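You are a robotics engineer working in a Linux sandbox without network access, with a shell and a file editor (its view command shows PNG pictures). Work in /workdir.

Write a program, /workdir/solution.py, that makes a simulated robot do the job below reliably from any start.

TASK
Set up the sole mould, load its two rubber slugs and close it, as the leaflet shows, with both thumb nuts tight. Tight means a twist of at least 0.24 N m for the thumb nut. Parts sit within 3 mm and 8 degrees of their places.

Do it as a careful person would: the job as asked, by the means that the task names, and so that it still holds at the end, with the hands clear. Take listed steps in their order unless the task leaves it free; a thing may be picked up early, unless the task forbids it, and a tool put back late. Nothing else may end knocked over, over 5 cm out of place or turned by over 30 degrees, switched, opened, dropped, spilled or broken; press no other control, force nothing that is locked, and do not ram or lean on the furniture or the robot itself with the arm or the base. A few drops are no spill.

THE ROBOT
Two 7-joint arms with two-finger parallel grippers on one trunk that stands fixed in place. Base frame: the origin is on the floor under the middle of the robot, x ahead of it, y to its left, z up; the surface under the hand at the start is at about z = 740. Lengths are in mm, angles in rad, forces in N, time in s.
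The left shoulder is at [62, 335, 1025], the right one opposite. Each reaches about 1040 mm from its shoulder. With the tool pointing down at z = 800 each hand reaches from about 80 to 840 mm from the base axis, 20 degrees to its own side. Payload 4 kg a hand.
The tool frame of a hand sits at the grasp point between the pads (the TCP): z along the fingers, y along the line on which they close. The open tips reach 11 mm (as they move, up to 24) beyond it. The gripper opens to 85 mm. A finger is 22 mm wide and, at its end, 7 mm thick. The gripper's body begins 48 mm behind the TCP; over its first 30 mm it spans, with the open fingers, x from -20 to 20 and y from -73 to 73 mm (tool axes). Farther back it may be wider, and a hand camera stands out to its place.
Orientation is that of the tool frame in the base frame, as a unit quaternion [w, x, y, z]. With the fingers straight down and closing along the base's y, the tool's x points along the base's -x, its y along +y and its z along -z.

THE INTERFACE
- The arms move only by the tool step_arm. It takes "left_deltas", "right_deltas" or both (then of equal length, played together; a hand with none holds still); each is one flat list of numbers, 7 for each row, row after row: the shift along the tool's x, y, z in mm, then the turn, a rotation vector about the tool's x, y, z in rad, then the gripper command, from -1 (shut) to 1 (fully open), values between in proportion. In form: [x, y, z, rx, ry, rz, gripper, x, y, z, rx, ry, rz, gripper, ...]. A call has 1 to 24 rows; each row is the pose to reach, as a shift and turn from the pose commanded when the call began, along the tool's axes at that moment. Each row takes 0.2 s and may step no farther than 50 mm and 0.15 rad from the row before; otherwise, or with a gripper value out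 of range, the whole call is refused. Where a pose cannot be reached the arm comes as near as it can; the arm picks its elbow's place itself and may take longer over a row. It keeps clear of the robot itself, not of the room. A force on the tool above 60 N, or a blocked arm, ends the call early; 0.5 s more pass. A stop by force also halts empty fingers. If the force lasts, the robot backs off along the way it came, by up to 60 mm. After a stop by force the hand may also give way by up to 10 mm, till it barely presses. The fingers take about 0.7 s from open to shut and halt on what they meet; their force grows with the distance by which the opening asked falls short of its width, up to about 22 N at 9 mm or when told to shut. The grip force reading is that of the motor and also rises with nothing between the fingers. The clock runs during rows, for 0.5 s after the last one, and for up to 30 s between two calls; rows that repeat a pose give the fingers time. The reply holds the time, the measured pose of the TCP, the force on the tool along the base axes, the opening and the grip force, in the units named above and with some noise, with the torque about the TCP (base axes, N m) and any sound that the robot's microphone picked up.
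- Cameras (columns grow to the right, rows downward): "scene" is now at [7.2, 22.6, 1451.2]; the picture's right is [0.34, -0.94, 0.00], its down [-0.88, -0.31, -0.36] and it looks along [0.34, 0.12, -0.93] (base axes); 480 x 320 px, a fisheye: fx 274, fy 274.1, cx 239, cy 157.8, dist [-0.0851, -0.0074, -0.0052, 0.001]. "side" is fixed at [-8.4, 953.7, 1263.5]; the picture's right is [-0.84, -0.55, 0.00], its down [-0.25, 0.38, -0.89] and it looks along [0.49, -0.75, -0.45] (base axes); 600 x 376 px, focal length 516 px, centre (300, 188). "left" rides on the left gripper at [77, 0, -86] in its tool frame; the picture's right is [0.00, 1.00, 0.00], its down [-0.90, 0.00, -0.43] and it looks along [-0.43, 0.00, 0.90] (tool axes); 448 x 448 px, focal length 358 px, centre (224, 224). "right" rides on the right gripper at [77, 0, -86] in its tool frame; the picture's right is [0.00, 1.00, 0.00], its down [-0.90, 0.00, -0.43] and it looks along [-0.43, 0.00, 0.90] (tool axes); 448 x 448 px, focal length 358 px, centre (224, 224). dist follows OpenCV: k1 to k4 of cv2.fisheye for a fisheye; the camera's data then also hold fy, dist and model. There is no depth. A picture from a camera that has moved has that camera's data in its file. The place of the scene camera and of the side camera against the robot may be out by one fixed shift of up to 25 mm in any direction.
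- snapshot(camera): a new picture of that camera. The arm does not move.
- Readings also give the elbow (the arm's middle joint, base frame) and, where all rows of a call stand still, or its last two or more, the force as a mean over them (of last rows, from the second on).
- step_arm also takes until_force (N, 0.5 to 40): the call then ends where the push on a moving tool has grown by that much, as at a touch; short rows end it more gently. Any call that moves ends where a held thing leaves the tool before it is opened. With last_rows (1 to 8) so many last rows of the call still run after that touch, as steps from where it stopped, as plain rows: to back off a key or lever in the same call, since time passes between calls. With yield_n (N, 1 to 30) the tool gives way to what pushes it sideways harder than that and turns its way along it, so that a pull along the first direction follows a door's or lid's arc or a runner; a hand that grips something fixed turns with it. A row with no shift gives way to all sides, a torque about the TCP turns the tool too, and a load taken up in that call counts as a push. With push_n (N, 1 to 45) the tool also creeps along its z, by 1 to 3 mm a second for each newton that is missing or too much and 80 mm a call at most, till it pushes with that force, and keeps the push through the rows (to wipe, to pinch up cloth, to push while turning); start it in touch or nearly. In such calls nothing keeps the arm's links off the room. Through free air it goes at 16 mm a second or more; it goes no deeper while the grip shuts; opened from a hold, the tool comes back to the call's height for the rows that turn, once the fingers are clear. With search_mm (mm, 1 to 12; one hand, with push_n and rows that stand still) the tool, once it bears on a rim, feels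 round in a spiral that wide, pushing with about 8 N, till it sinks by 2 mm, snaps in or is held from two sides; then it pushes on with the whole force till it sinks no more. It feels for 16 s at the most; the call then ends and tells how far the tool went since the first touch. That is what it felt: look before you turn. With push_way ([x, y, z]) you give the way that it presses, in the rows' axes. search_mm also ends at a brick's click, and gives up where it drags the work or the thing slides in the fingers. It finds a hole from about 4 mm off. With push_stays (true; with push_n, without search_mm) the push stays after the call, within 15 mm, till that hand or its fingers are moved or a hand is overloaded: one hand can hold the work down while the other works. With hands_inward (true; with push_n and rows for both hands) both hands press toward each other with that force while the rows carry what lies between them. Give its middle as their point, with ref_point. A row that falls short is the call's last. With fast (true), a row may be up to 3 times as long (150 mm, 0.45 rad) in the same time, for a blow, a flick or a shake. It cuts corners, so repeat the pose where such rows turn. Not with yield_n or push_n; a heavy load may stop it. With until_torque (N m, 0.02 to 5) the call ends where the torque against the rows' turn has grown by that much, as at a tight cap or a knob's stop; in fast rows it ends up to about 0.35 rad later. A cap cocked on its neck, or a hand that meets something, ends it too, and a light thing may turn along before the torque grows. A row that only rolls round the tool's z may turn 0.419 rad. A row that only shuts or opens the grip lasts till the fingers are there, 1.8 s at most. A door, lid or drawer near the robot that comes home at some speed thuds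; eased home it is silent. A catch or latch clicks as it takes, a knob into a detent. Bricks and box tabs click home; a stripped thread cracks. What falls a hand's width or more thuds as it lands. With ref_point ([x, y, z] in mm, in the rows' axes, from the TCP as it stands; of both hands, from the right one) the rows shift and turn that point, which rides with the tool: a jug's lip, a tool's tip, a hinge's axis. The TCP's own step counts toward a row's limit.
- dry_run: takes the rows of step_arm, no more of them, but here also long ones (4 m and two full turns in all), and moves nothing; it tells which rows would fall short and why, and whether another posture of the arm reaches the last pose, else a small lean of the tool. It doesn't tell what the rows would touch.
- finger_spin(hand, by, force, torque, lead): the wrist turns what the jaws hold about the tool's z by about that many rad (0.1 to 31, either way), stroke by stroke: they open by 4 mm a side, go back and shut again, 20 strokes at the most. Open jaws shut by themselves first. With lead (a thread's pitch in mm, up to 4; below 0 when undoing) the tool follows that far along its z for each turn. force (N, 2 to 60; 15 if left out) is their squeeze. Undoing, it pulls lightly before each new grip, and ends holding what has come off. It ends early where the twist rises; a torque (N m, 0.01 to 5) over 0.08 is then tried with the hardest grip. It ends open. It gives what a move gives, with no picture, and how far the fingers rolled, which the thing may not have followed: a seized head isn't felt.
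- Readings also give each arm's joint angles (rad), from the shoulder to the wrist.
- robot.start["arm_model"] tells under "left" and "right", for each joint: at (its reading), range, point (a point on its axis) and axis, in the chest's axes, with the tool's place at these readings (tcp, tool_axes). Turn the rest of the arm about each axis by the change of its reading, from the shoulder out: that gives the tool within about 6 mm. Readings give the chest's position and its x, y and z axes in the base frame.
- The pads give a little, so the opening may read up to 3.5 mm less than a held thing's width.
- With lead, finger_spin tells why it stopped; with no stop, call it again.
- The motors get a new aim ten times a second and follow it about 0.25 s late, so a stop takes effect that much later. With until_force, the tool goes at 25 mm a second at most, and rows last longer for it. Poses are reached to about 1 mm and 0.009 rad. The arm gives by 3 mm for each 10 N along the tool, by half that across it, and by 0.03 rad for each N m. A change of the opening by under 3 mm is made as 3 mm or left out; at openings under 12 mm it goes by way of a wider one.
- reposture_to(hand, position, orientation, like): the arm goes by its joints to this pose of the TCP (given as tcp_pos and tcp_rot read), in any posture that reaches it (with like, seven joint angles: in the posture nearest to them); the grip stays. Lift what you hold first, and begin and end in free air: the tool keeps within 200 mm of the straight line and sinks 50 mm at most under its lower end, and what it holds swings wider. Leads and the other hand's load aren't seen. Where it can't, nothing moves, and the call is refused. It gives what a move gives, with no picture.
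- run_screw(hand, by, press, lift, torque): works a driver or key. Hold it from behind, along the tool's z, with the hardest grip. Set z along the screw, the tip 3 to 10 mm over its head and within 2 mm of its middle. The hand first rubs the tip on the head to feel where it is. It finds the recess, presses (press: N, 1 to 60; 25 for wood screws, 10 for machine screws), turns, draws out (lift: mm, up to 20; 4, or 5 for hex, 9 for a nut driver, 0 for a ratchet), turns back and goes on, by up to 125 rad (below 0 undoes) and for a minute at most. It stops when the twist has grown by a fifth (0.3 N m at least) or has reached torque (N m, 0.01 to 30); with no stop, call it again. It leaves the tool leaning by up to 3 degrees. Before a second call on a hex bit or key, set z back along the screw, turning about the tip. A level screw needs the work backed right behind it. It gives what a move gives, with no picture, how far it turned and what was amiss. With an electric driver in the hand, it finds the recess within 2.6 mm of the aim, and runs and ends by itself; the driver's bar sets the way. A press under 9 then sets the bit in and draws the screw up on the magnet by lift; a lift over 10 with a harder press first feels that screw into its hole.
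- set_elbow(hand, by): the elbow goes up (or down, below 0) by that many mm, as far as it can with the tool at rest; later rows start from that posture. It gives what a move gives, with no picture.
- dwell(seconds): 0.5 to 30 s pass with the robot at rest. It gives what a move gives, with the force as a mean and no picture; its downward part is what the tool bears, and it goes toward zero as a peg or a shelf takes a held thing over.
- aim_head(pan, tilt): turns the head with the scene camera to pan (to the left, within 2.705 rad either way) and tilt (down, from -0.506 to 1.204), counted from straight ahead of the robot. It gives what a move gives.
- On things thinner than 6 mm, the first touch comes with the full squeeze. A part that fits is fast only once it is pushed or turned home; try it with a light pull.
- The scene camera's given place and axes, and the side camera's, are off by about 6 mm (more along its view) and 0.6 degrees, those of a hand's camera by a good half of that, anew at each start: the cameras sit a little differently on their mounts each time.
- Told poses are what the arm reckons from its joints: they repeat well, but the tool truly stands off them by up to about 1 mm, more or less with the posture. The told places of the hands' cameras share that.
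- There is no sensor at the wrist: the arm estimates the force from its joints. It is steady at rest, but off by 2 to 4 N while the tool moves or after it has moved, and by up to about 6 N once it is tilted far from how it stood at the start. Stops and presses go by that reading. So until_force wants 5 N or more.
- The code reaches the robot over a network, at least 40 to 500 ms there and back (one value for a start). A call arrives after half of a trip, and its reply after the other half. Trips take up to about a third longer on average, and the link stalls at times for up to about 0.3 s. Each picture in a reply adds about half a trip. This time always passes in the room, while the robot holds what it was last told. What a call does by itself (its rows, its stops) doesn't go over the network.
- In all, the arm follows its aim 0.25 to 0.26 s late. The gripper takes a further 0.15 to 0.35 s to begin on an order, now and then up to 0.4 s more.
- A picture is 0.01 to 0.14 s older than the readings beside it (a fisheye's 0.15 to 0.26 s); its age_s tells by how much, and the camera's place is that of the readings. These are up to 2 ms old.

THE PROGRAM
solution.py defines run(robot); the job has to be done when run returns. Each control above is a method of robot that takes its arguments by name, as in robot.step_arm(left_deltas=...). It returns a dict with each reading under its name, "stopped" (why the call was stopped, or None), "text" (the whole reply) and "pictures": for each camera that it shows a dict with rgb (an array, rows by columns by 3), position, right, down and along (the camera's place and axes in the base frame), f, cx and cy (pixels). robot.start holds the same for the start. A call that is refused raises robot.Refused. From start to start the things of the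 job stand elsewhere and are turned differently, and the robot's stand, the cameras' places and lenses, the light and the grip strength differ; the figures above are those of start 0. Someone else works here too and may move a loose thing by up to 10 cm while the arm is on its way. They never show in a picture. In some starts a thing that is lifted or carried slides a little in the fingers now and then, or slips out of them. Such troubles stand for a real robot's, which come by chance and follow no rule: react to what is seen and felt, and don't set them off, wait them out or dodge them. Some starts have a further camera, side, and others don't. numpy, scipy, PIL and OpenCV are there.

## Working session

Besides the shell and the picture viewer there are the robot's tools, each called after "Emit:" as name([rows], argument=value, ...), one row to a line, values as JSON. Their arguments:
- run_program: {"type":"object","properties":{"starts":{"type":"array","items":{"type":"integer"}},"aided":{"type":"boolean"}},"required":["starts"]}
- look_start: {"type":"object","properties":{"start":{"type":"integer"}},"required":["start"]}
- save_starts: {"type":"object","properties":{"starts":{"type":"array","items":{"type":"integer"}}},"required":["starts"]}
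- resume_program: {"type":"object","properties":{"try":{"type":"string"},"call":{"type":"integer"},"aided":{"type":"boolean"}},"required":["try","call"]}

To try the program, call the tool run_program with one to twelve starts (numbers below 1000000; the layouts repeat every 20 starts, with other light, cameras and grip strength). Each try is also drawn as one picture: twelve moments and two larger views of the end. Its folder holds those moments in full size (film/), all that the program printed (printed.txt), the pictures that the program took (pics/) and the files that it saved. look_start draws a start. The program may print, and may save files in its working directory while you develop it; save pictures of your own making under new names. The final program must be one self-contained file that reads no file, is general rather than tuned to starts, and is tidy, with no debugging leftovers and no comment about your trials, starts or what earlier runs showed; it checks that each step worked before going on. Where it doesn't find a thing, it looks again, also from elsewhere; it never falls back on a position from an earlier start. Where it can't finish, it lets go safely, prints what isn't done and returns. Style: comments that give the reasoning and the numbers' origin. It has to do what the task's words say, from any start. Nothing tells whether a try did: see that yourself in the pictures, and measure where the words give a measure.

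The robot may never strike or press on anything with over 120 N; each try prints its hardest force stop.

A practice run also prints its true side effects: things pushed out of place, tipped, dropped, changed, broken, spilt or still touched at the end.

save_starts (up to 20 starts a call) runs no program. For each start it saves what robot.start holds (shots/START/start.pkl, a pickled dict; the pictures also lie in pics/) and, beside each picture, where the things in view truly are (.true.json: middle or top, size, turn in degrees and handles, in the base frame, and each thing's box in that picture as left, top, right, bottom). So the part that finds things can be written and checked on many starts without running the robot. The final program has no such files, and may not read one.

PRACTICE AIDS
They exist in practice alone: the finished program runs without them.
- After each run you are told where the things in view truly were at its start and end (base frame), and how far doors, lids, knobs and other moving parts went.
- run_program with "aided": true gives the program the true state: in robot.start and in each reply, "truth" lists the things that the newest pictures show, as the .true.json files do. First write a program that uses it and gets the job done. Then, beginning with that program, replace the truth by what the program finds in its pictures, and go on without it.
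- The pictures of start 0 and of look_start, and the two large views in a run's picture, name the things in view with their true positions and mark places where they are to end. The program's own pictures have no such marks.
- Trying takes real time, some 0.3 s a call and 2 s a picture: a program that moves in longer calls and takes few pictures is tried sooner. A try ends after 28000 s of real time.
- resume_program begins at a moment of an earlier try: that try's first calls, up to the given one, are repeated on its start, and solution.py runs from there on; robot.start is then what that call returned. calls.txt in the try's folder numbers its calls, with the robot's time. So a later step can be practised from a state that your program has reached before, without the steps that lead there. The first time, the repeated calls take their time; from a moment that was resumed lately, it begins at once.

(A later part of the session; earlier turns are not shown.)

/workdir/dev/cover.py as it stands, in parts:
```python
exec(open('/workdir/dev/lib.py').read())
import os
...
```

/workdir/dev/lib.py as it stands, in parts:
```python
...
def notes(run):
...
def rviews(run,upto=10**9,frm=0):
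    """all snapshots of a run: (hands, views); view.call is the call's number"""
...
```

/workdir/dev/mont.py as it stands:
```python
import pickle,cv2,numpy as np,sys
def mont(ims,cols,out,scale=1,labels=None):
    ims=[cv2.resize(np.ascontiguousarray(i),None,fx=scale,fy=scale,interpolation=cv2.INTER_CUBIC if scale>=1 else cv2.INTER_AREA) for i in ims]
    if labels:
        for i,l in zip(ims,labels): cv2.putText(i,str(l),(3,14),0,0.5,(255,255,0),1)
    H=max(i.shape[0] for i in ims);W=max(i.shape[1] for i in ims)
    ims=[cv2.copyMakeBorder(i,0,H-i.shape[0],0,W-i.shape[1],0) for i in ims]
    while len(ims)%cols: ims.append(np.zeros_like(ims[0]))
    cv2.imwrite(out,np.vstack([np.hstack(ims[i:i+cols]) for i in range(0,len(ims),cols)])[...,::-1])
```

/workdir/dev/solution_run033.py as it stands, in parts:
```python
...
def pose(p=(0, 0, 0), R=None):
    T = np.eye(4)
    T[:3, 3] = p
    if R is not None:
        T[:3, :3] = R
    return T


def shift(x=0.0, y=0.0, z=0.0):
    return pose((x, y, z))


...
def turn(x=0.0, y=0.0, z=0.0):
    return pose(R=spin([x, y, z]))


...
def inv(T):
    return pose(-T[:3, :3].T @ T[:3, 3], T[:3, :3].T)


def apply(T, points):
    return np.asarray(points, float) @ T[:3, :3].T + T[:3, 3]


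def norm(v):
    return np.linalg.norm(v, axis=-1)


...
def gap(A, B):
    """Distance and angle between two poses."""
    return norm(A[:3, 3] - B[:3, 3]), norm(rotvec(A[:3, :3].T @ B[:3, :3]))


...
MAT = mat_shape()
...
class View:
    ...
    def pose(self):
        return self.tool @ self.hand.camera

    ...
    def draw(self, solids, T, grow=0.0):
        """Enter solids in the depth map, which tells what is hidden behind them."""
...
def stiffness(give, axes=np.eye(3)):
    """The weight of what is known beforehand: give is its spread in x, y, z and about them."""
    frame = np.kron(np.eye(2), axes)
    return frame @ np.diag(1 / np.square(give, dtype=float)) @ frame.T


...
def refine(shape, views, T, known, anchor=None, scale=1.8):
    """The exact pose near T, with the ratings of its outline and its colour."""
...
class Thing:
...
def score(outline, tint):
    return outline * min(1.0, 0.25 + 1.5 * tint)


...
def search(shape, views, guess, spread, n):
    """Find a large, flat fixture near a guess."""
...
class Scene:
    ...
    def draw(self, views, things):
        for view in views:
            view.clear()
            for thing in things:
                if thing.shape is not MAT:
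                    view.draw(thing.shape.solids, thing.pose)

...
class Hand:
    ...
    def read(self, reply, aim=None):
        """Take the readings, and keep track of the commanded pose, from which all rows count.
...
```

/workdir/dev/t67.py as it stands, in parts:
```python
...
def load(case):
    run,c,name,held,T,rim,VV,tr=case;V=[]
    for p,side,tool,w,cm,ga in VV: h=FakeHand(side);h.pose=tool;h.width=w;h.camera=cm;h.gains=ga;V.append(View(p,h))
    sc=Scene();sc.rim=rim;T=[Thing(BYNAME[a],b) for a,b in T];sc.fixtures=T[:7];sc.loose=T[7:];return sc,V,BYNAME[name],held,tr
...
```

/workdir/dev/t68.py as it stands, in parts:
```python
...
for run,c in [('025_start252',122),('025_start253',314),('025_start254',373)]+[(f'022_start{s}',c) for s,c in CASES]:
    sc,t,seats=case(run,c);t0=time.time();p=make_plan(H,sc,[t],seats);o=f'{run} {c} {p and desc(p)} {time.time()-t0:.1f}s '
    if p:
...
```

View /workdir/dev/o.png

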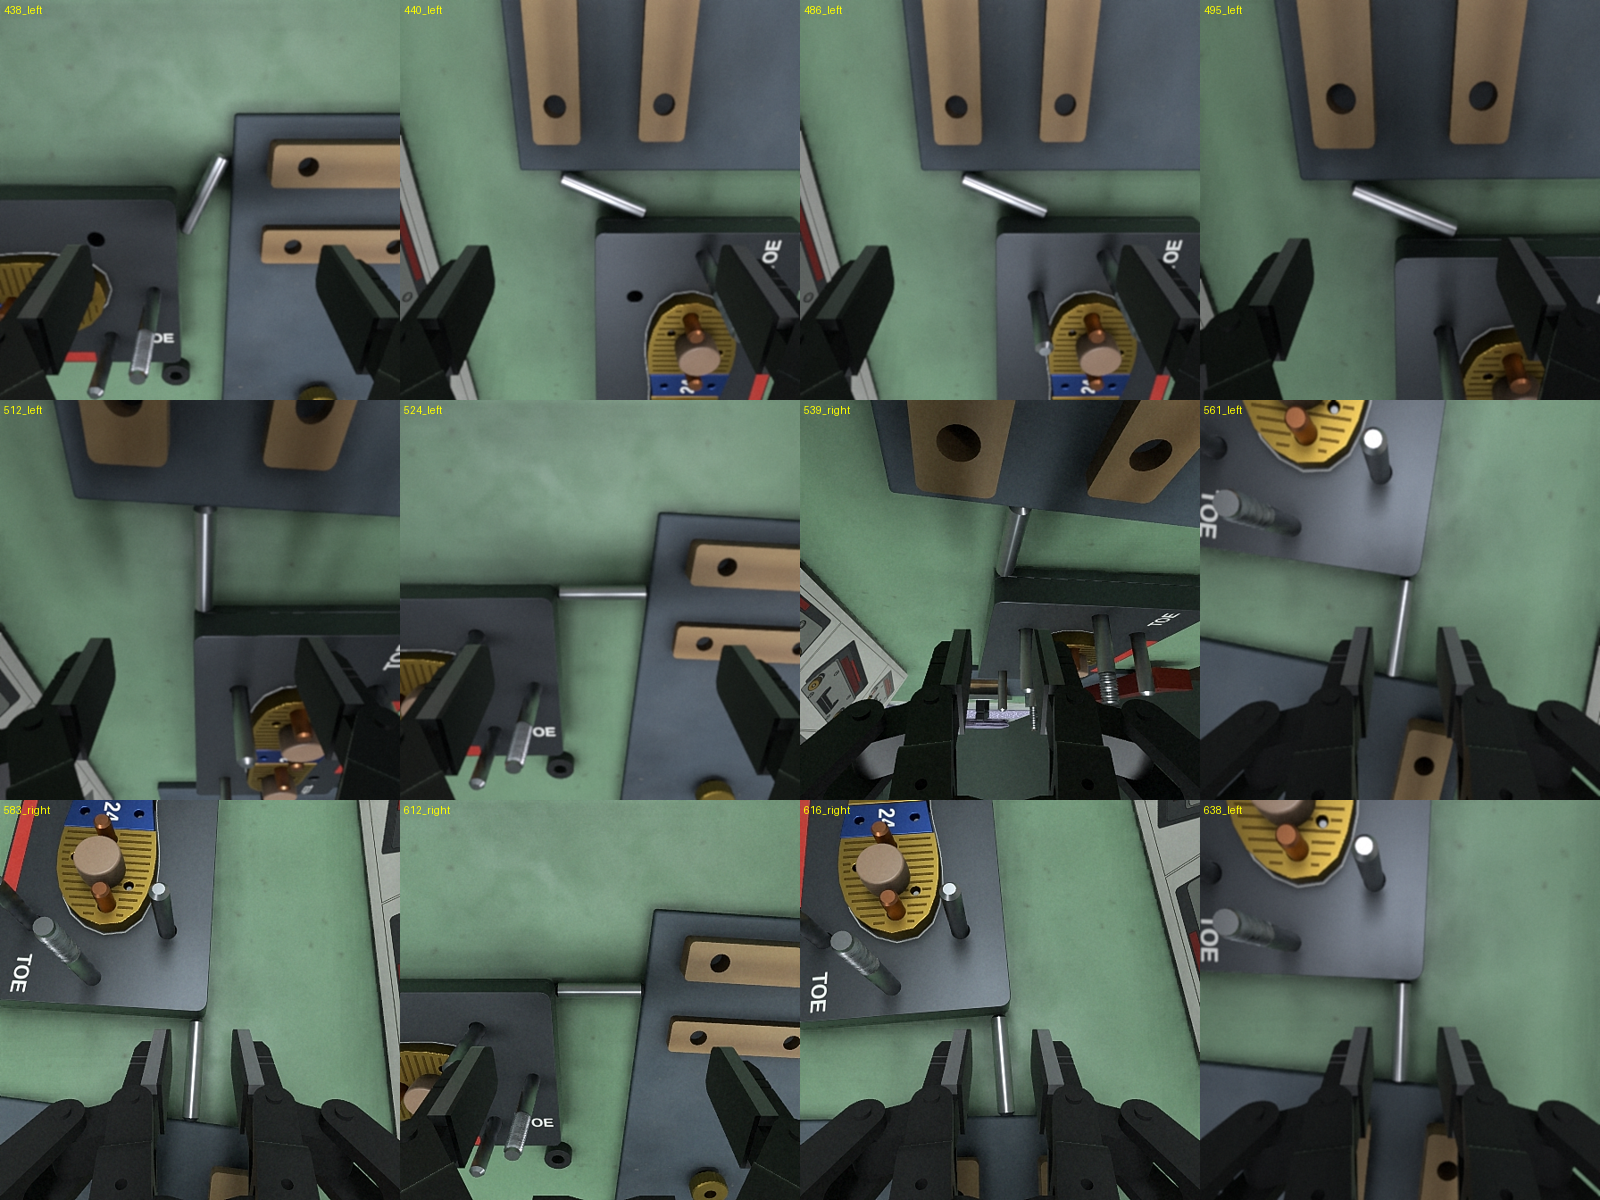

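```bash
cd /workdir && sed -n 1,44p src/d_scene.py | cut -c1-130; sed -n 335,520p src/d_scene.py | cut -c1-140
```

```text
# ----------------------------------------------------------------------------
# What stands where
# ----------------------------------------------------------------------------
PARTS = (LID, SILVER, RED, TOE, HEEL, INSERT, NUT, SLUG, COLLAR, GUIDE_PIN, CORE_PIN)
PLATES = {INSERT: (0, 0), HEEL: (-42, 0), TOE: (38, 0)}  # with their centres of weight, as drawn
TABLE_AREA = ((120, -620), (1000, 900))  # all that the hands can reach or sweep
FLAT = stiffness((20, 20, 0.05, 0.02, 0.02, 20))
FREE = stiffness((15, 15, 3, 10, 10, 20))
ON_SIDE, UPSIDE_DOWN = turn(y=90), turn(x=180)
ON_BACK = {SILVER: turn(x=-90), RED: turn(x=90)}  # a half on its straight outer face


class Thing:
    def __init__(self, shape, T, score=1.0):
        self.shape, self.pose, self.score = shape, T, score
        self.balked = []  # tool poses in which the fingers have failed to get round it
        self.cornered = False  # none of the proper grips has been found free

    @property
    def place(self):
        return self.pose[:3, 3]

    @property
    def bottom(self):
        return self.pose[2, 3] - self.shape.depth(self.pose)

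    def contains(self, points):
        local = apply(inv(self.pose), points)
        return any((local @ solid.planes[:, :3].T + solid.planes[:, 3] < 0).all(1).any()
                   for solid in self.shape.solids)

    def distance(self, other):
        return norm(apply(self.pose, self.shape.edges[:, None, :3]) - apply(other.pose, other.shape.edges[:, :3])).min()

    def bears(self, other):
        return self.bottom < other.bottom - 4 and Relief([self], around(other.place, 9)).under(other.place) > TABLE

    def overlaps(self, other):
        return any(a.contains(apply(b.pose, [solid.corners.mean(0) for solid in b.shape.solids]))
                   for a, b in ((self, other), (other, self)))




def calibrate(hands, views, fixtures):
    """Solve for the cameras' seats on their mounts together with the places of some fixtures.

    A mount is out by some 3 mm and 0.35 degrees. The pads fix it near the
    fingers. Farther off, each picture tells where a fixture stands from the
    camera, and pictures from different sides agree only if the mount is right.
    """
    loose, sightings = stiffness((8, 8, 8, 0.7, 0.7, 2)), []
    for (i, thing), view in itertools.product(enumerate(fixtures), views):
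        if shown(view, thing) > 0.7:
            seeds = scatter(thing.pose, 40, (4, 4, 2, 0, 0, 0.5))
            T, outline, _ = refine(thing.shape, [view], best_of(thing.shape, [view], seeds, loose), loose)
            if outline > 0.45:
                sightings.append((i, *sighting(view, unhidden(thing.shape, T, view), T, loose, (0.7, 0.1))))

    def unpack(x):
        steps = np.zeros((len(fixtures), 6))
        steps[:, [0, 1, 5]] = x[12:].reshape(-1, 3)
        mounts = [pose(row[:3], spin(row[3:])) for row in x[:12].reshape(2, 6)]
        return ({hand: hand.told_camera @ mount for hand, mount in zip(hands, mounts)},
                stepped(np.array([thing.pose for thing in fixtures]), steps))

    def misses(x):
        cameras, poses = unpack(x)
        pairs = [(poses[i], *rest) for i, *rest in sightings] + [(hand.pads[0].tool, *hand.pads) for hand in hands]
        return np.concatenate([x[:12] / np.tile([4, 4, 4, 0.3, 0.3, 0.3], 2), x[12:] / 20] + [
            root @ offsets((view.tool @ cameras[view.hand] @ seen)[None], T[None])[0] for T, view, seen, root in pairs])

    errors = [inv(hand.told_camera) @ hand.camera for hand in hands]
    x = np.concatenate([np.r_[E[:3, 3], rotvec(E[:3, :3])] for E in errors] + [np.zeros(3 * len(fixtures))])
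    cameras, poses = unpack(least_squares(misses, x, loss="cauchy", f_scale=2).x)
    for hand in hands:
        hand.camera = cameras[hand]
    for thing, T in zip(fixtures, poses):
        thing.pose = T
    return sightings  #DEV


def sight_rim(view, T, diameter):
    """By how much a level hole lies off the place T where it is expected."""
    rim = Shape("rim", None, 1.2).mark(circle(diameter / 2, n=32), 0).edges
    found = fit([view], [rim], T[None], stiffness((0.8, 0.8, 0.02, 0.01, 0.01, 0.01)), (3, 2, 1.5, 1.2, 1.2))
    seen, distance = view.match(rim, found)[:2]
    note('rim', off=found[0, :3, 3] - T[:3, 3], seen=seen.mean(), fits=(seen * agreement(distance, 1.8)).mean())  #DEV
    return (found[0, :3, 3] - T[:3, 3]) * ((seen * agreement(distance, 1.8)).mean() > 0.2)


def search(shape, views, guess, spread, n):
    """Find a large, flat fixture near a guess."""
    near = best_views(views, Thing(shape, guess), 7)
    if not near:
        return Thing(shape, guess, 0.0)
    skin = thinned(shape.skin[shape.skin[:, 5] > 0.7], 100)
    # A long edge fits at many places along it, so each direction is then searched by itself.
    for x, y, yaw in ((spread, spread, 4), (2.4 * spread, 1, 0.3), (1, spread / 2, 1)):
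        seeds = scatter(guess, 10 * n, (x, y, 0, 0, 0, yaw), guess[:3, :3])
        tinted, area = np.sum([view.tint(shape, skin, seeds) for view in near], axis=0)
        seeds = np.r_[guess[None], seeds[np.argsort(-tinted / (area + 20))[:n]], seeds[1:n]]
        guess = best_of(shape, near, seeds, FLAT, scale=3)
    T, *ratings = refine(shape, near, guess, FLAT, scale=3)
    return Thing(shape, T, score(*ratings))


def find_base(views):
    """The base, or None. It is known by its red stripe, and may lie on either side of it."""
    relief = Relief([])
    found = [search(BASE, views, guess @ flip, 8, 15) for flip in (np.eye(4), shift(y=-120) @ turn(z=180))
             for guess in guesses(BASE, np.eye(4), views, relief, relief.height > 0)]
    return max((thing for thing in found if thing.score > 0.5), key=lambda thing: thing.score, default=None)


class Scene:
    def __init__(self):
        self.fixtures = []  # base, mats, racks, leaflet
        self.fitted = {}    # for each filled seat, its part
        self.loose = []
        self.missed = []    # things that a closer look did not find
        self.occupied = []  # spots that should have been empty, but where a load met something
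        self.rim = None     # the table's edges, as lines with outward normals

    def things(self, without=None):
        return [thing for thing in (*self.fixtures, *self.fitted.values(), *self.loose) if thing is not without]

    def kind(self, shape):
        """The loose things of a shape, the surest first."""
        return sorted((thing for thing in self.loose if thing.shape is shape), key=lambda thing: -thing.score)

    def fixture(self, shape):
        return next((thing for thing in self.fixtures if thing.shape is shape), None)

    def draw(self, views, things):
        for view in views:
            view.clear()
            for thing in things:
                if thing.shape is not MAT:
                    view.draw(thing.shape.solids, thing.pose)

    def on_table(self, points, margin=0):
        return np.all([points[..., :2] @ line[:2] + line[2] < -margin for line in self.rim], axis=0)

    def find_fixtures(self, hands, views):
        """Find the table's edges and the base, then the rest of the station round it."""
        def beside(shape, x, y, z, spread, n):
            guess = raised(self.mould(), TABLE - self.mould()[2, 3]) @ shift(x, y, z) @ pose(shape.origin)
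            thing = search(shape, views, guess, spread, n)
            if thing.score < 0.35:
                raise Trouble(f"the {shape.name} is not in sight")
            return thing

        self.draw(views, [])
        relief = Relief([])
        green = colour_map("table", views, np.dstack([relief.grid, relief.height])) > 0.5
        green = cv2.morphologyEx(green.astype(np.uint8), cv2.MORPH_OPEN, relief.disc(12)) > 0
        self.rim = ConvexHull(relief.grid[green]).equations
        base = find_base(views)
        if not base:
            raise Trouble("the mould's base is not in sight")
        self.fixtures = [base]
        # The station keeps its plan; these places, in the mould's axes, are only where each search begins.
        self.fixtures += [beside(CORE_RACK, 290, 30, 9, 8, 40), beside(GUIDE_RACK, 290, 85, 9, 8, 40)]
        calibrate(hands, views, self.fixtures)
        mats = [beside(MAT, x, -40, 0, 15, 50) for x in (-290, 290)]
        rest = Thing(LID_REST, mats[0].pose @ shift(0, 85, 8))
        self.fixtures += [*mats, rest, beside(LEAFLET, 25, 160, 0, 25, 100)]

    def sharpen(self, hands, views):
        """With pictures from all sides, the cameras' mounts and the fixtures come out to about 1 mm."""
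        self.draw(views, [self.fixture(LEAFLET)])
        calibrate(hands, views, self.fixtures[:3])
        for thing in self.fixtures:
            if thing.shape in (MAT, LEAFLET):
                thing.pose = refine(thing.shape, best_views(views, thing, 8), thing.pose, FLAT, scale=2.5)[0]
        self.fixture(LID_REST).pose = self.fixture(MAT).pose @ shift(0, 85, 8)

    def mould(self):
        """The axes in which the parts are drawn."""
        return self.fixture(BASE).pose @ pose(-BASE.origin)

    def move_mould(self, T):
        """The base stands loose; what is fitted goes with it."""
        move = T @ inv(self.fixture(BASE).pose)
        for thing in (self.fixture(BASE), *self.fitted.values()):
            thing.pose = move @ thing.pose

    def racked_pins(self):
        """Where guide pins would stand in the racks; pictures have to confirm them."""
        return [Thing(GUIDE_PIN, rack.pose @ shift(x, y, GUIDE_PIN.origin[2] - rack.shape.origin[2]))
                for rack in self.fixtures if rack.shape is GUIDE_RACK for x, y in RACK_HOLES]

    def discover(self, views, shapes, area=TABLE_AREA, held=None):
        """Add the things of these shapes that the views show in an area; one may have fallen from the pose held."""
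        self.draw(views, self.things())
        # Parts of like colour and size compete for the same patch; large ones go first.
        for (colour, _), alike in itertools.groupby(shapes, lambda shape: (shape.colour, shape.repeats == 0)):
            relief = Relief(self.things(), area)
            taken = self.things() + [Thing(HANDLE, thing.pose) for thing in self.things() if thing.shape is LID]
            taken = [thing for thing in taken if thing.shape.colour == colour or thing.shape is LEAFLET]
            free = (Relief(taken, area).under(relief.grid, 4) == TABLE) & self.on_table(relief.grid)
            found = []
            for shape in alike:
                rough = [guess for rest in rests(shape) for guess in guesses(shape, rest, views, relief, free)]
                if held is not None and shape.radius > 60:
                    rough += tumbled(shape, views, held, self.things())
                for guess in rough:
                    near = best_views(views, Thing(shape, guess))
                    if near:
                        found.append(settle(shape, near, guess, self.things()))
            found = [thing for thing in found
                     if not any(other.shape is thing.shape and other.overlaps(thing) for other in self.fitted.values())]
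            # A guide pin is too slim to have landed on its end, unless in a hole.
            found = [thing for thing in found if thing.shape is not GUIDE_PIN or on_side(thing.pose)
                     or in_hole(GUIDE_PIN, thing.pose, self.things())]
            for thing in found:
                # One picture alone leaves much room for a chance likeness.
                thing.score -= 0.25 * max(1.4 - sum(shown(view, thing) for view in views), 0)
                # Any strip of their colour looks like these on edge, and a place that has misled once may do so again.
                thing.score -= 0.15 * ((thing.shape in (COLLAR, *PLATES, *ON_BACK) and on_side(thing.pose)) + sum(
                    other.shape is thing.shape and norm(other.place - thing.place) < 12 for other in self.missed))
            for thing in sorted(found, key=lambda thing: -thing.score):
                rivals = [other for other in self.loose if other.overlaps(thing)]
                minor = all(other.shape.radius < thing.shape.radius / 2 for other in rivals)
                if minor and self.on_table(thing.place, 5):
                    note('cand', thing, views=best_views(views, thing)[:2], quiet=thing.score < 0.4)  #DEV
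                    if thing.score > max([0.5] + [other.score for other in rivals]):
```

```bash
cd /workdir && grep -n "^class View" -A 75 src/c_vision.py | cut -d- -f2- | cut -c1-130; grep -n "^def refine" -A 42 src/c_vision.py | cut -d- -f2- | cut -c1-130; grep -n "MAT\b\|RACK" src/*.py | cut -c1-170
```

```text
68:class View:
    """One picture of a hand camera. Its hand holds the camera's pose in tool axes and its colour gains."""

    def __init__(self, picture, hand):
        self.picture = picture
        self.hand, self.tool, self.width = hand, hand.pose.copy(), hand.width
        self.image, self.f = np.asarray(picture["rgb"]), picture["f"]
        self.centre = np.array([picture["cx"], picture["cy"]]) - 0.5
        self.limit = np.array(self.image.shape[1::-1]) - 1
        self.colours = {}
        self.find_edges()
        self.clear()

    @property
    def pose(self):
        return self.tool @ self.hand.camera

    def find_edges(self):
        """Thin colour edges to a fraction of a pixel and, by direction, the nearest one to each pixel."""
        image = cv2.GaussianBlur(self.image.astype(np.float32), (0, 0), 0.7)
        gx, gy = cv2.Scharr(image, -1, 1, 0) / 32, cv2.Scharr(image, -1, 0, 1) / 32
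        xx, yy, xy = dot(gx, gx), dot(gy, gy), 2 * dot(gx, gy)
        strength = np.sqrt((xx + yy + np.hypot(xx - yy, xy)) / 2)
        a, b = cv2.GaussianBlur(xx - yy, (0, 0), 1), cv2.GaussianBlur(xy, (0, 0), 1)
        steady, angle = np.sqrt(np.hypot(a, b)), np.arctan2(b, a) / 2
        v, u = np.indices(strength.shape, np.float32)
        nx, ny = np.cos(angle), np.sin(angle)
        far_back, back, ahead, far_ahead = [cv2.remap(strength, u + s * nx, v + s * ny, cv2.INTER_LINEAR)
                                            for s in (-2.5, -1, 1, 2.5)]
        # The median is the grain. The rim of a soft shadow is a ramp, not a ridge.
        floor = 1.8 * np.median(steady) + 0.012 * image.mean(2)
        on = (strength > back) & (strength >= ahead) & (steady > floor)
        on &= strength - np.minimum(far_back, far_ahead) > 0.7 * floor
        _, labels, stats, _ = cv2.connectedComponentsWithStats(on.astype(np.uint8))
        on &= stats[labels, cv2.CC_STAT_AREA] >= 4
        s = (ahead - back) / (2 * np.maximum(2 * strength - back - ahead, 1e-6))
        exact = np.dstack([u + s * nx, v + s * ny])
        self.nearest = np.full((BINS, *on.shape, 2), 127, np.int8)  # the way there, in 1/8 px
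        for i in range(BINS):
            chosen = on & (np.cos(2 * (angle - i * np.pi / BINS)) > np.cos(2 * np.pi / BINS))
            if chosen.any():
                _, labels = cv2.distanceTransformWithLabels((~chosen).astype(np.uint8), cv2.DIST_L2, 5,
                                                            labelType=cv2.DIST_LABEL_PIXEL)
                way = exact[chosen][labels - 1] - np.dstack([u, v])
                self.nearest[i] = np.clip(np.round(8 * way), -127, 127)

    def colour(self, name):
        """How well each pixel fits a material, from 0 to 1."""
        if name not in self.colours:
            one, other, width, (dark, bright) = COLOURS[name]
            image = cv2.GaussianBlur(self.image.astype(np.float32), (0, 0), 1.2) * self.hand.gains
            logs = np.log(image + 6)
            off, stretch = logs[..., ::2] - logs[..., 1:2] - one, np.subtract(other, one)
            off -= np.clip(off @ stretch / (stretch @ stretch), 0, 1)[..., None] * stretch
            fits = np.exp(-dot(off, off) / (2 * width ** 2)) * (image[..., 1] > dark) * (image[..., 1] < bright)
            if name in ("silver", "steel", "streak"):  # where these shine, they go beyond the camera's range
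                fits[(self.image.max(2) > 248) & (self.image.min(2) > 200)] = 1
            if name == "streak":
                # A guide pin is as grey as the base and the mats, but stands out from them.
                # A median over thrice its width leaves only the ground that it lies on.
                off = logs - np.log(cv2.medianBlur(self.image, 51) * self.hand.gains + 6)
                shine = off.mean(2)
                fits *= np.clip(np.maximum(shine, 0) / 0.25 + norm(off - shine[..., None]) / 0.07 - 0.4, 0, 1)
            # A survey holds two dozen views, so each keeps only its last two maps.
            self.colours = dict([*self.colours.items(), (name, fits.astype(np.float16))][-2:])
        return self.colours[name]

    def clear(self):
        """Forget all that was drawn into the view but the fingers."""
        self.depth = np.full(self.image.shape[:2], 5000, np.float32)
        self.draw(finger_solids(self.width), self.tool, 1.0)

    def draw(self, solids, T, grow=0.0):
        """Enter solids in the depth map, which tells what is hidden behind them."""
        M = inv(T) @ self.pose
        for solid in solids:
306:def refine(shape, views, T, known, anchor=None, scale=1.8):
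    """The exact pose near T, with the ratings of its outline and its colour."""
    edges = [unhidden(shape, T, view) for view in views]
    poses = fit(views, edges, T[None], known, np.array([1.7, 1.1, 0.8, 0.6, 0.6]) * scale,
                None if anchor is None else anchor[None])
    outline, tint = rate(shape, views, edges, shape.skin, poses, scale)
    return poses[0], outline[0], tint[0]
src/b_shapes.py:163:RACK_HOLES = [(x, 0) for x in (-96, -32, 32, 96)]
src/b_shapes.py:215:MAT = mat_shape()
src/b_shapes.py:217:RACK = oblong(230, 24.3, 3)
src/b_shapes.py:218:CORE_RACK = Shape("core pin rack", "wood", 6, 180).slab(RACK, 0, 7, bores(RACK_HOLES, 10.8)).centred()
src/b_shapes.py:219:GUIDE_RACK = Shape("guide pin rack", "wood", 6, 180).slab(RACK, 0, 13, bores(RACK_HOLES, 11.4)).centred()
src/d_scene.py:431:                if thing.shape is not MAT:
src/d_scene.py:456:        self.fixtures += [beside(CORE_RACK, 290, 30, 9, 8, 40), beside(GUIDE_RACK, 290, 85, 9, 8, 40)]
src/d_scene.py:458:        mats = [beside(MAT, x, -40, 0, 15, 50) for x in (-290, 290)]
src/d_scene.py:467:            if thing.shape in (MAT, LEAFLET):
src/d_scene.py:469:        self.fixture(LID_REST).pose = self.fixture(MAT).pose @ shift(0, 85, 8)
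src/d_scene.py:484:                for rack in self.fixtures if rack.shape is GUIDE_RACK for x, y in RACK_HOLES]
```

```bash
cd /workdir && sed -n 1,58p src/g_job.py | cut -c1-130; grep -n "^def mat_shape" -A 10 src/b_shapes.py | cut -c1-130; grep -n "LID_REST =" src/b_shapes.py | cut -c1-140; grep -n "^def best_views" -A 12 src/*.py | cut -d- -f3- | cut -c1-130; grep -n "^def shown" -A 10 src/*.py | cut -d- -f3- | cut -c1-130; grep -n "^def score" -A 6 src/*.py | cut -d- -f3- | cut -c1-130; cat dev/lib.py | cut -c1-220
```

```text
# ----------------------------------------------------------------------------
# The job
# ----------------------------------------------------------------------------
CLOSE = 150     # a camera this far above a part resolves 0.4 mm, and the fingertips stay clear of the studs
STAND_OFF = 40  # from here the camera has the whole of a small part in sight beyond the fingertips
HOVER = 12      # a load waits this far above its pins or holes while it is lined up
TOUCH = 7       # N; the force reading wanders by up to 4 N while the arm moves
TORQUE = 0.36   # N m; half as much again as the 0.24 asked, as the reading wanders by 0.1
PATIENCE = 24   # rounds without a further part fitted, before the job is given up
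PITCH = 1.5     # of the studs' thread


class Job:
    def __init__(self, robot):
        self.robot, self.scene = robot, Scene()
        self.hands = [Hand(robot, side) for side in ("left", "right")]
        self.lost_at = {}  # for a shape, the pose from which one of its kind last went missing
        self.vain_hunts, self.hindrance = 0, None
        self.sightings = {}  # for a hand, where it last saw the base
        self.surveyed = self.audit_due = False
        self.turns = []  # for each time that a nut was turned, how tight it was found

    # ---- looking ----
    def go(self, hand, goal):
        """Only one hand is over the table at a time."""
        relief = Relief(self.scene.things())
        for other in self.hands:
            if other is not hand:
                other.retire(relief)
        hand.travel(goal, relief)

    def look(self, hands, point, height, sides):
        """A picture of a point by the hand that is best placed for it."""
        relief = Relief(self.scene.things())
        options = [(*hand.viewpoint(point, height, relief, sides), hand) for hand in hands]
        cost, goal, hand = min(options, key=lambda option: option[0] + 1.5 * option[2].parked)
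        if not np.isfinite(cost):
            raise Trouble("no camera gets to that place")
        self.go(hand, goal)
        if hand.opening < 80:
            hand.grip(85)
        return hand.view()

    def look_twice(self, point, height):
        """Two pictures from sides a right angle or more apart, which between them show heights."""
        first = self.look(self.hands, point, height, range(0, 360, 15))
        side = heading(first.tool[:3, 0])
        return [first, self.look([first.hand], point, height, (side - 110, side + 110))]

    def look_closely(self, thing):
        return self.look_twice(thing.place, CLOSE + thing.shape.radius)

    def survey(self):
        """Picture the whole table, calibrate the hand cameras on it and find the parts."""
        scene, views = self.scene, []
        aside, scene.fixtures, scene.loose = RANDOM.uniform(-15, 15), [], []  # a second survey sees from other places
206:def mat_shape():
207-    """Parts cover much of a mat, so its skin too is the table round it."""
208-    shape = Shape("mat", "table", 14, 180).slab(oblong(270, 300), 0, 9, coloured=False)
209-    shape.add_skin(at_height(dots(oblong(284, 314), 14)[0], 0), UP)
210-    return shape.centred()
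211-
212-
213-BASE = base_shape()
214-LEAFLET = leaflet_shape()
215-MAT = mat_shape()
216-LID_REST = Shape("lid rest", "wood", 6, 180).slab(oblong(140, 50), 0, 7).centred()
216:LID_REST = Shape("lid rest", "wood", 6, 180).slab(oblong(140, 50), 0, 7).centred()
src/d_scene.py:104:def best_views(views, thing, count=4):
    worth = [shown(view, thing) / norm(view.pose[:3, 3] - thing.place) for view in views]
    return [views[i] for i in np.argsort(worth)[::-1][:count] if worth[i] > 0.3 * max(worth)]


def colour_map(colour, views, points):
    """How well a grid of points shows a colour; near views count most."""
    total, count = np.zeros((2, *points.shape[:-1]), np.float32)
    for view in views:
        local = apply(inv(view.pose), points)
        _, whole, seen = view.pixels(local)
        weight = seen * (250 / np.maximum(norm(local), 100)) ** 2
        total += weight * view.colour(colour)[whole[..., 1], whole[..., 0]]
src/d_scene.py:98:def shown(view, thing):
    """The share of a thing that a view has in sight."""
    points = apply(thing.pose, thing.shape.edges[::3, :3])
    return view.sees(points[points[:, 2] >= np.median(points[:, 2]) - 0.5]).mean()


def best_views(views, thing, count=4):
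    worth = [shown(view, thing) / norm(view.pose[:3, 3] - thing.place) for view in views]
    return [views[i] for i in np.argsort(worth)[::-1][:count] if worth[i] > 0.3 * max(worth)]


src/d_scene.py:238:def score(outline, tint):
    return outline * min(1.0, 0.25 + 1.5 * tint)


def levelled(T):
    """The nearest pose with one of the thing's own axes straight up or down."""
    axis = T[:3, 2]
import glob,pickle,time,sys
sys.path.insert(0,'/workdir/dev')
for f in sorted(glob.glob('/workdir/src/*.py')): exec(compile(open(f).read(),f,'exec'))
from mont import mont
def note(*a,**k): pass
np.set_printoptions(suppress=True,linewidth=200,precision=2)
NOMINAL=pose((77,0,-86),spin([-20,-19.96,88.38]))
class FakeHand:
    def __init__(s,side): s.side=side;s.told_camera=s.camera=NOMINAL;s.gains=np.ones(3,np.float32);s.width=85
def quatpose(p,q): return pose(p,Rotation.from_quat(np.roll(q,-1)).as_matrix())
def survey(n):
    S=pickle.load(open(glob.glob(f'/workdir/runs/00[67]_start{n}/shots.pkl')[0],'rb'))
    H={k:FakeHand(k) for k in('left','right')};V=[];T={}
    for k in H: H[k].gains=colour_gains([x[1]['rgb'] for x in S if x[0]==k])
    for x in S:
        H[x[0]].pose=quatpose(x[2],x[3]);V.append(View(x[1],H[x[0]]))
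        for t in x[5] or []: T[(t['name'],tuple(t['centre']))]=t
    return H,V,list(T.values())
def overlay(view,items,s=1,gamma=0.8):
    im=cv2.resize((255*(view.image/255.)**gamma).astype(np.uint8),None,fx=s,fy=s,interpolation=cv2.INTER_CUBIC)
    for shape,T in items:
        seen,d,miss,P,_=view.match(unhidden(shape,T,view),T[None]);uv=view.pixels(P)[0][0]
        for p,k,dd in zip(uv,seen[0],d[0]):
            if k: cv2.circle(im,tuple(np.round((p+.5)*s-.5).astype(int)),0 if s<2 else 1,(255,0,255) if dd>1.2 else (0,255,255),-1)
    return im
def crop(view,items,centre,r,out=300,gamma=0.8):
    c=apply(inv(view.pose),centre);uv=view.pixels(c[None])[0][0];rp=r*view.f/c[2];s=out/(2*rp)
    A=np.array([[s,0,out/2-s*uv[0]],[0,s,out/2-s*uv[1]]]);im=cv2.warpAffine((255*(view.image/255.)**gamma).astype(np.uint8),A,(out,out),flags=cv2.INTER_CUBIC)
    for shape,T in items:
        seen,d,miss,P,_=view.match(unhidden(shape,T,view),T[None]);q=view.pixels(P)[0][0]*s+A[:,2]
        for p,k,dd in zip(q,seen[0],d[0]):
            if k: cv2.circle(im,tuple(np.round(p).astype(int)),1,(255,0,255) if dd>1.2 else (0,255,255),-1)
    return im
def survey2(n,run='01[01]'):
    S=pickle.load(open(glob.glob(f'/workdir/runs/{run}_start{n}/shots.pkl')[0],'rb'))
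    H={k:FakeHand(k) for k in('left','right')};V=[];T={}
    for k in H: H[k].gains=colour_gains([x[2]['rgb'] for x in S if x[1]==k and x[0]=='survey'])
    for x in S:
        H[x[1]].pose=x[3];H[x[1]].width=x[4];V.append(View(x[2],H[x[1]]));V[-1].tag=x[0]
        for t in x[5] or []: T[(t['name'],tuple(t['centre']))]=t
    return H,V,list(T.values())
NM={'core pin':CORE_PIN,'guide pin':GUIDE_PIN,'heel tread plate':HEEL,'toe tread plate':TOE,'size insert':INSERT,'rubber slug':SLUG,'red cavity half':RED,'silver cavity half':SILVER,'mould lid':LID,'clamp collar':COLLAR,
BYNAME={s.name:s for s in (*PARTS,BASE,MAT,LEAFLET,CORE_RACK,GUIDE_RACK,LID_REST)}
STARTS=[20,21,22,23,25,26,27,28,29,31,32,35,36,38]
def cal(n,fresh=False):
    import os
    H,V,T=survey2(n);sc=Scene();f=f'/workdir/dev/cal{n}.pkl'
    if os.path.exists(f) and not fresh:
        F,M,sc.rim=pickle.load(open(f,'rb'));sc.fixtures=[Thing(BYNAME[a],b,c) for a,b,c in F]
        for k in H: H[k].camera=M[k]
    else:
        for h in H.values(): sight_pads(h,[v for v in V if v.tag=='survey' and v.hand is h])
        sc.find_fixtures(list(H.values()),[v for v in V if v.tag=='survey']);sc.first=[h.camera for h in H.values()]
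        W=[v for v in V if v.tag in('survey','calib')];sc.draw(W,[sc.fixtures[-1]]);sc.sight=calibrate(list(H.values()),W,sc.fixtures[:3])
        for t in sc.fixtures[3:]:
            if t.shape is not LID_REST: t.pose,*r=refine(t.shape,best_views(W,t,8),t.pose,FLAT,scale=2.5);t.score=score(*r)
        pickle.dump(([(t.shape.name,t.pose,t.score) for t in sc.fixtures],{k:h.camera for k,h in H.items()},sc.rim),open(f,'wb'))
    for v in V: v.clear()
    return H,V,T,sc
def scene(n):
    sc=Scene();F,M,sc.rim=pickle.load(open(f'/workdir/dev/cal{n}.pkl','rb'));sc.fixtures=[Thing(BYNAME[a],b,c) for a,b,c in F]
    sc.loose=[Thing(BYNAME[a],b,c) for a,b,c in pickle.load(open(f'/workdir/dev/loose{n}.pkl','rb'))];return sc
class FR:
    def __init__(s,n=0): s.start={'chest position':[0,0,1025],'pictures':{k:dict(right=[0,1,0],down=[.9,0,.43],along=[.43,0,-.9],position=[323,y,1086]) for k,y in(('left',400),('right',-200))}};[s.start.update({f'{k}_tcp
def desc(p):
    pit=angle_between(-p.grip.tool[:3,2],UP)
    return f"{p.hand.side[0]}{'' if p.seat else '*'}{p.cost:.0f}"+(f"p{pit:.0f}" if pit>1 else '')+(f"o{p.opening-p.grip.width:.0f}" if p.opening-p.grip.width<15 else '')
class Note: pass
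def notes(run):
    f=open(glob.glob(f'/workdir/runs/{run}/notes.pkl')[0],'rb');raw={};N=[];cache={};import os;rc=f'/workdir/dev/recal_{run}.pkl';rc=pickle.load(open(rc,'rb')) if os.path.exists(rc) else None
    def view(i):
        if i not in cache:
            _,_,side,png,told,fo,c,tool,w,mount,gains=raw[i];h=FakeHand(side);h.pose=tool;h.width=w;h.camera=mount if told is None else inv(tool)@told@mount;h.gains=gains
            if rc: h.camera=rc[0][side]
            cache[i]=View(dict(rgb=cv2.imdecode(png,1),f=fo,cx=c[0]+.5,cy=c[1]+.5),h)
        return cache[i]
    un=lambda t:Thing(BYNAME[t[0]],t[1],t[2])
    while True:
        try: r=pickle.load(f)
        except Exception: break
        if r[0]=='view': raw[r[1]]=r;continue
        n=Note();n.text=r[1];n.call=int(r[1].split()[0]);n.tag=r[1].split()[2];n.thing=r[2] and un(r[2]);n.ids=r[3];n.views=lambda ids=r[3]:[view(i) for i in ids]
        n.scene=Scene();n.scene.fixtures,n.scene.fitted,n.scene.loose=[[un(t) for t in l] for l in r[4]];[setattr(t,'pose',p) for t,p in zip(n.scene.fixtures,rc[1] if rc else [])];n.scene.fitted=dict(enumerate(n.scene.fi
    return N
def replies(run):
    f=open(glob.glob(f'/workdir/runs/{run}/replies.pkl')[0],'rb');R=[]
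    while True:
        try: R.append(pickle.load(f))
        except Exception: return R
def rviews(run,upto=10**9,frm=0):
    """all snapshots of a run: (hands, views); view.call is the call's number"""
    H={k:FakeHand(k) for k in('left','right')};V=[]
    for i,(name,kw,o) in enumerate(replies(run)):
        if i>upto: break
        for k,h in H.items():
            if f'{k}_tcp_pos' in o: h.pose=quatpose(o[f'{k}_tcp_pos'],o[f'{k}_tcp_rot']);h.width=float(o[f'{k}_gripper_width'])
        if name=='snapshot' and i>=frm:
            k=kw['camera'];p=dict(o['pictures'][k]);p['rgb']=cv2.imdecode(p['rgb'],1);v=View(p,H[k]);v.call=i;v.truth=o.get('truth');V.append(v)
    return H,V
```

```bash
cd /workdir && cat > dev/t_mat.py <<'E'
exec(open('/workdir/dev/lib.py').read())
rng=np.random.default_rng(1)
for run in sys.argv[1:]:
    N=notes(run);n=N[[x.tag for x in N].index('survey')];sc=n.scene
    H,V=rviews(run,n.call)
    f=open(f'/workdir/runs/{run}/notes.pkl','rb')
    while True:
        r=pickle.load(f)
        if r[0]=='note' and ' survey' in r[1]: break
    for h,(c,g) in zip(H.values(),r[6]): h.camera,h.gains=c,g
    for mat in [t for t in sc.fixtures if t.shape is MAT]:
        def aim(v):
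            p,a=v.pose[:3,3],v.pose[:3,2];return norm((p+a*(745-p[2])/a[2]-mat.place)[:2])
        vs=sorted([v for v in V if v.pose[2,3]>1040],key=aim)[:2];out=[]
        for k in range(4):
            d=shift(*rng.uniform(-30,30,2),0)@turn(z=rng.uniform(-6,6)) if k else np.eye(4)
            old=mat.pose@d;mv=old@inv(mat.pose)
            things=[Thing(t.shape,mv@t.pose) if t.shape is not MAT and (abs(apply(inv(mat.pose),t.place)[:2])<MAT.size[:2]/2).all() else t for t in sc.things()]
            sc.draw(vs,things);t0=time.time()
            stay=score(*refine(MAT,vs,old,stiffness((1,1,.05,.02,.02,.3)),scale=3)[1:])
            f_=search(MAT,vs,old,15,50);e=gap(f_.pose,mat.pose);out.append(f'{stay:.2f}>{f_.score:.2f} e{e[0]:.1f}/{e[1]:.1f}')
        print(run[-4:],[round(aim(v)) for v in vs],f'{mat.score:.2f}',' | '.join(out),f'{time.time()-t0:.1f}s')
E
(python3 dev/t_mat.py 030_start1010 030_start1011 030_start1012 030_start1013 030_start1014 & python3 dev/t_mat.py 030_start1015 030_start1016 030_start1017 030_start1018 030_start1019; wait) 2>&1 | cut -c1-170
```

```text
1015 [102, 127] 0.72 0.91>0.91 e0.4/0.0 | 0.24>0.85 e0.3/0.0 | 0.08>0.89 e0.4/0.0 | 0.41>0.91 e0.3/0.1 0.1s
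1015 [109, 126] 0.88 0.96>0.96 e0.4/0.0 | 0.12>0.95 e0.5/0.0 | 0.08>0.95 e0.5/0.0 | 0.40>0.94 e0.4/0.0 0.1s
1016 [130, 146] 0.92 0.98>0.98 e0.1/0.0 | 0.02>0.84 e0.1/0.0 | 0.22>0.93 e0.1/0.0 | 0.13>0.95 e0.0/0.0 0.1s
1016 [79, 111] 0.91 0.87>0.87 e0.4/0.1 | 0.18>0.85 e0.6/0.0 | 0.42>0.86 e0.5/0.1 | 0.11>0.84 e0.5/0.1 0.1s
1017 [104, 116] 0.83 0.96>0.96 e0.3/0.0 | 0.39>0.94 e0.3/0.0 | 0.15>0.90 e0.3/0.0 | 0.27>0.94 e0.3/0.0 0.2s
1017 [72, 112] 0.92 0.93>0.93 e0.5/0.1 | 0.42>0.92 e0.5/0.1 | 0.08>0.91 e0.5/0.0 | 0.14>0.91 e0.5/0.1 0.2s
1018 [119, 129] 0.70 0.91>0.92 e0.3/0.1 | 0.05>0.76 e0.4/0.1 | 0.20>0.83 e0.4/0.0 | 0.05>0.76 e0.4/0.1 0.2s
1018 [40, 160] 0.86 0.82>0.82 e0.4/0.0 | 0.06>0.88 e0.3/0.1 | 0.16>0.89 e0.7/0.1 | 0.09>0.84 e0.2/0.0 0.1s
1019 [137, 144] 0.85 0.96>0.96 e0.2/0.0 | 0.10>0.87 e4.4/0.0 | 0.08>0.90 e0.2/0.1 | 0.14>0.84 e0.1/0.0 0.1s
1019 [83, 106] 0.94 0.94>0.94 e0.2/0.0 | 0.06>0.93 e0.1/0.0 | 0.13>0.93 e0.2/0.0 | 0.26>0.94 e0.2/0.0 0.1s
1010 [134, 147] 0.89 0.97>0.97 e0.5/0.1 | 0.24>0.95 e0.4/0.1 | 0.02>0.84 e0.5/0.1 | 0.26>0.84 e0.5/0.1 0.1s
1010 [76, 113] 0.88 0.91>0.91 e0.7/0.0 | 0.06>0.88 e0.9/0.1 | 0.05>0.86 e1.9/0.0 | 0.41>0.89 e0.7/0.0 0.2s
1011 [102, 142] 0.63 0.93>0.92 e0.3/0.0 | 0.06>0.90 e0.3/0.1 | 0.25>0.89 e0.3/0.1 | 0.19>0.92 e0.3/0.0 0.1s
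1011 [94, 148] 0.89 0.93>0.94 e0.7/0.0 | 0.11>0.92 e0.7/0.0 | 0.41>0.93 e0.7/0.0 | 0.14>0.93 e0.7/0.0 0.2s
1012 [77, 135] 0.59 0.81>0.86 e6.6/0.2 | 0.19>0.81 e6.8/0.2 | 0.19>0.70 e1.5/2.3 | 0.27>0.82 e6.0/0.1 0.1s
1012 [64, 122] 0.90 0.89>0.89 e0.6/0.0 | 0.37>0.89 e0.6/0.0 | 0.06>0.88 e0.6/0.0 | 0.06>0.89 e0.6/0.0 0.2s
1013 [54, 132] 0.86 0.89>0.89 e0.2/0.0 | 0.01>0.87 e0.2/0.1 | 0.02>0.92 e0.3/0.0 | 0.02>0.87 e0.2/0.1 0.2s
1013 [117, 167] 0.86 0.92>0.92 e0.4/0.1 | 0.09>0.90 e0.9/0.0 | 0.12>0.92 e0.2/0.1 | 0.03>0.91 e0.4/0.0 0.2s
1014 [40, 162] 0.81 0.93>0.93 e0.3/0.1 | 0.32>0.91 e0.3/0.1 | 0.05>0.93 e0.4/0.1 | 0.06>0.91 e0.3/0.1 0.2s
1014 [119, 164] 0.89 0.95>0.95 e0.2/0.1 | 0.07>0.94 e0.4/0.0 | 0.07>0.92 e0.2/0.0 | 0.19>0.93 e0.2/0.0 0.1s
```

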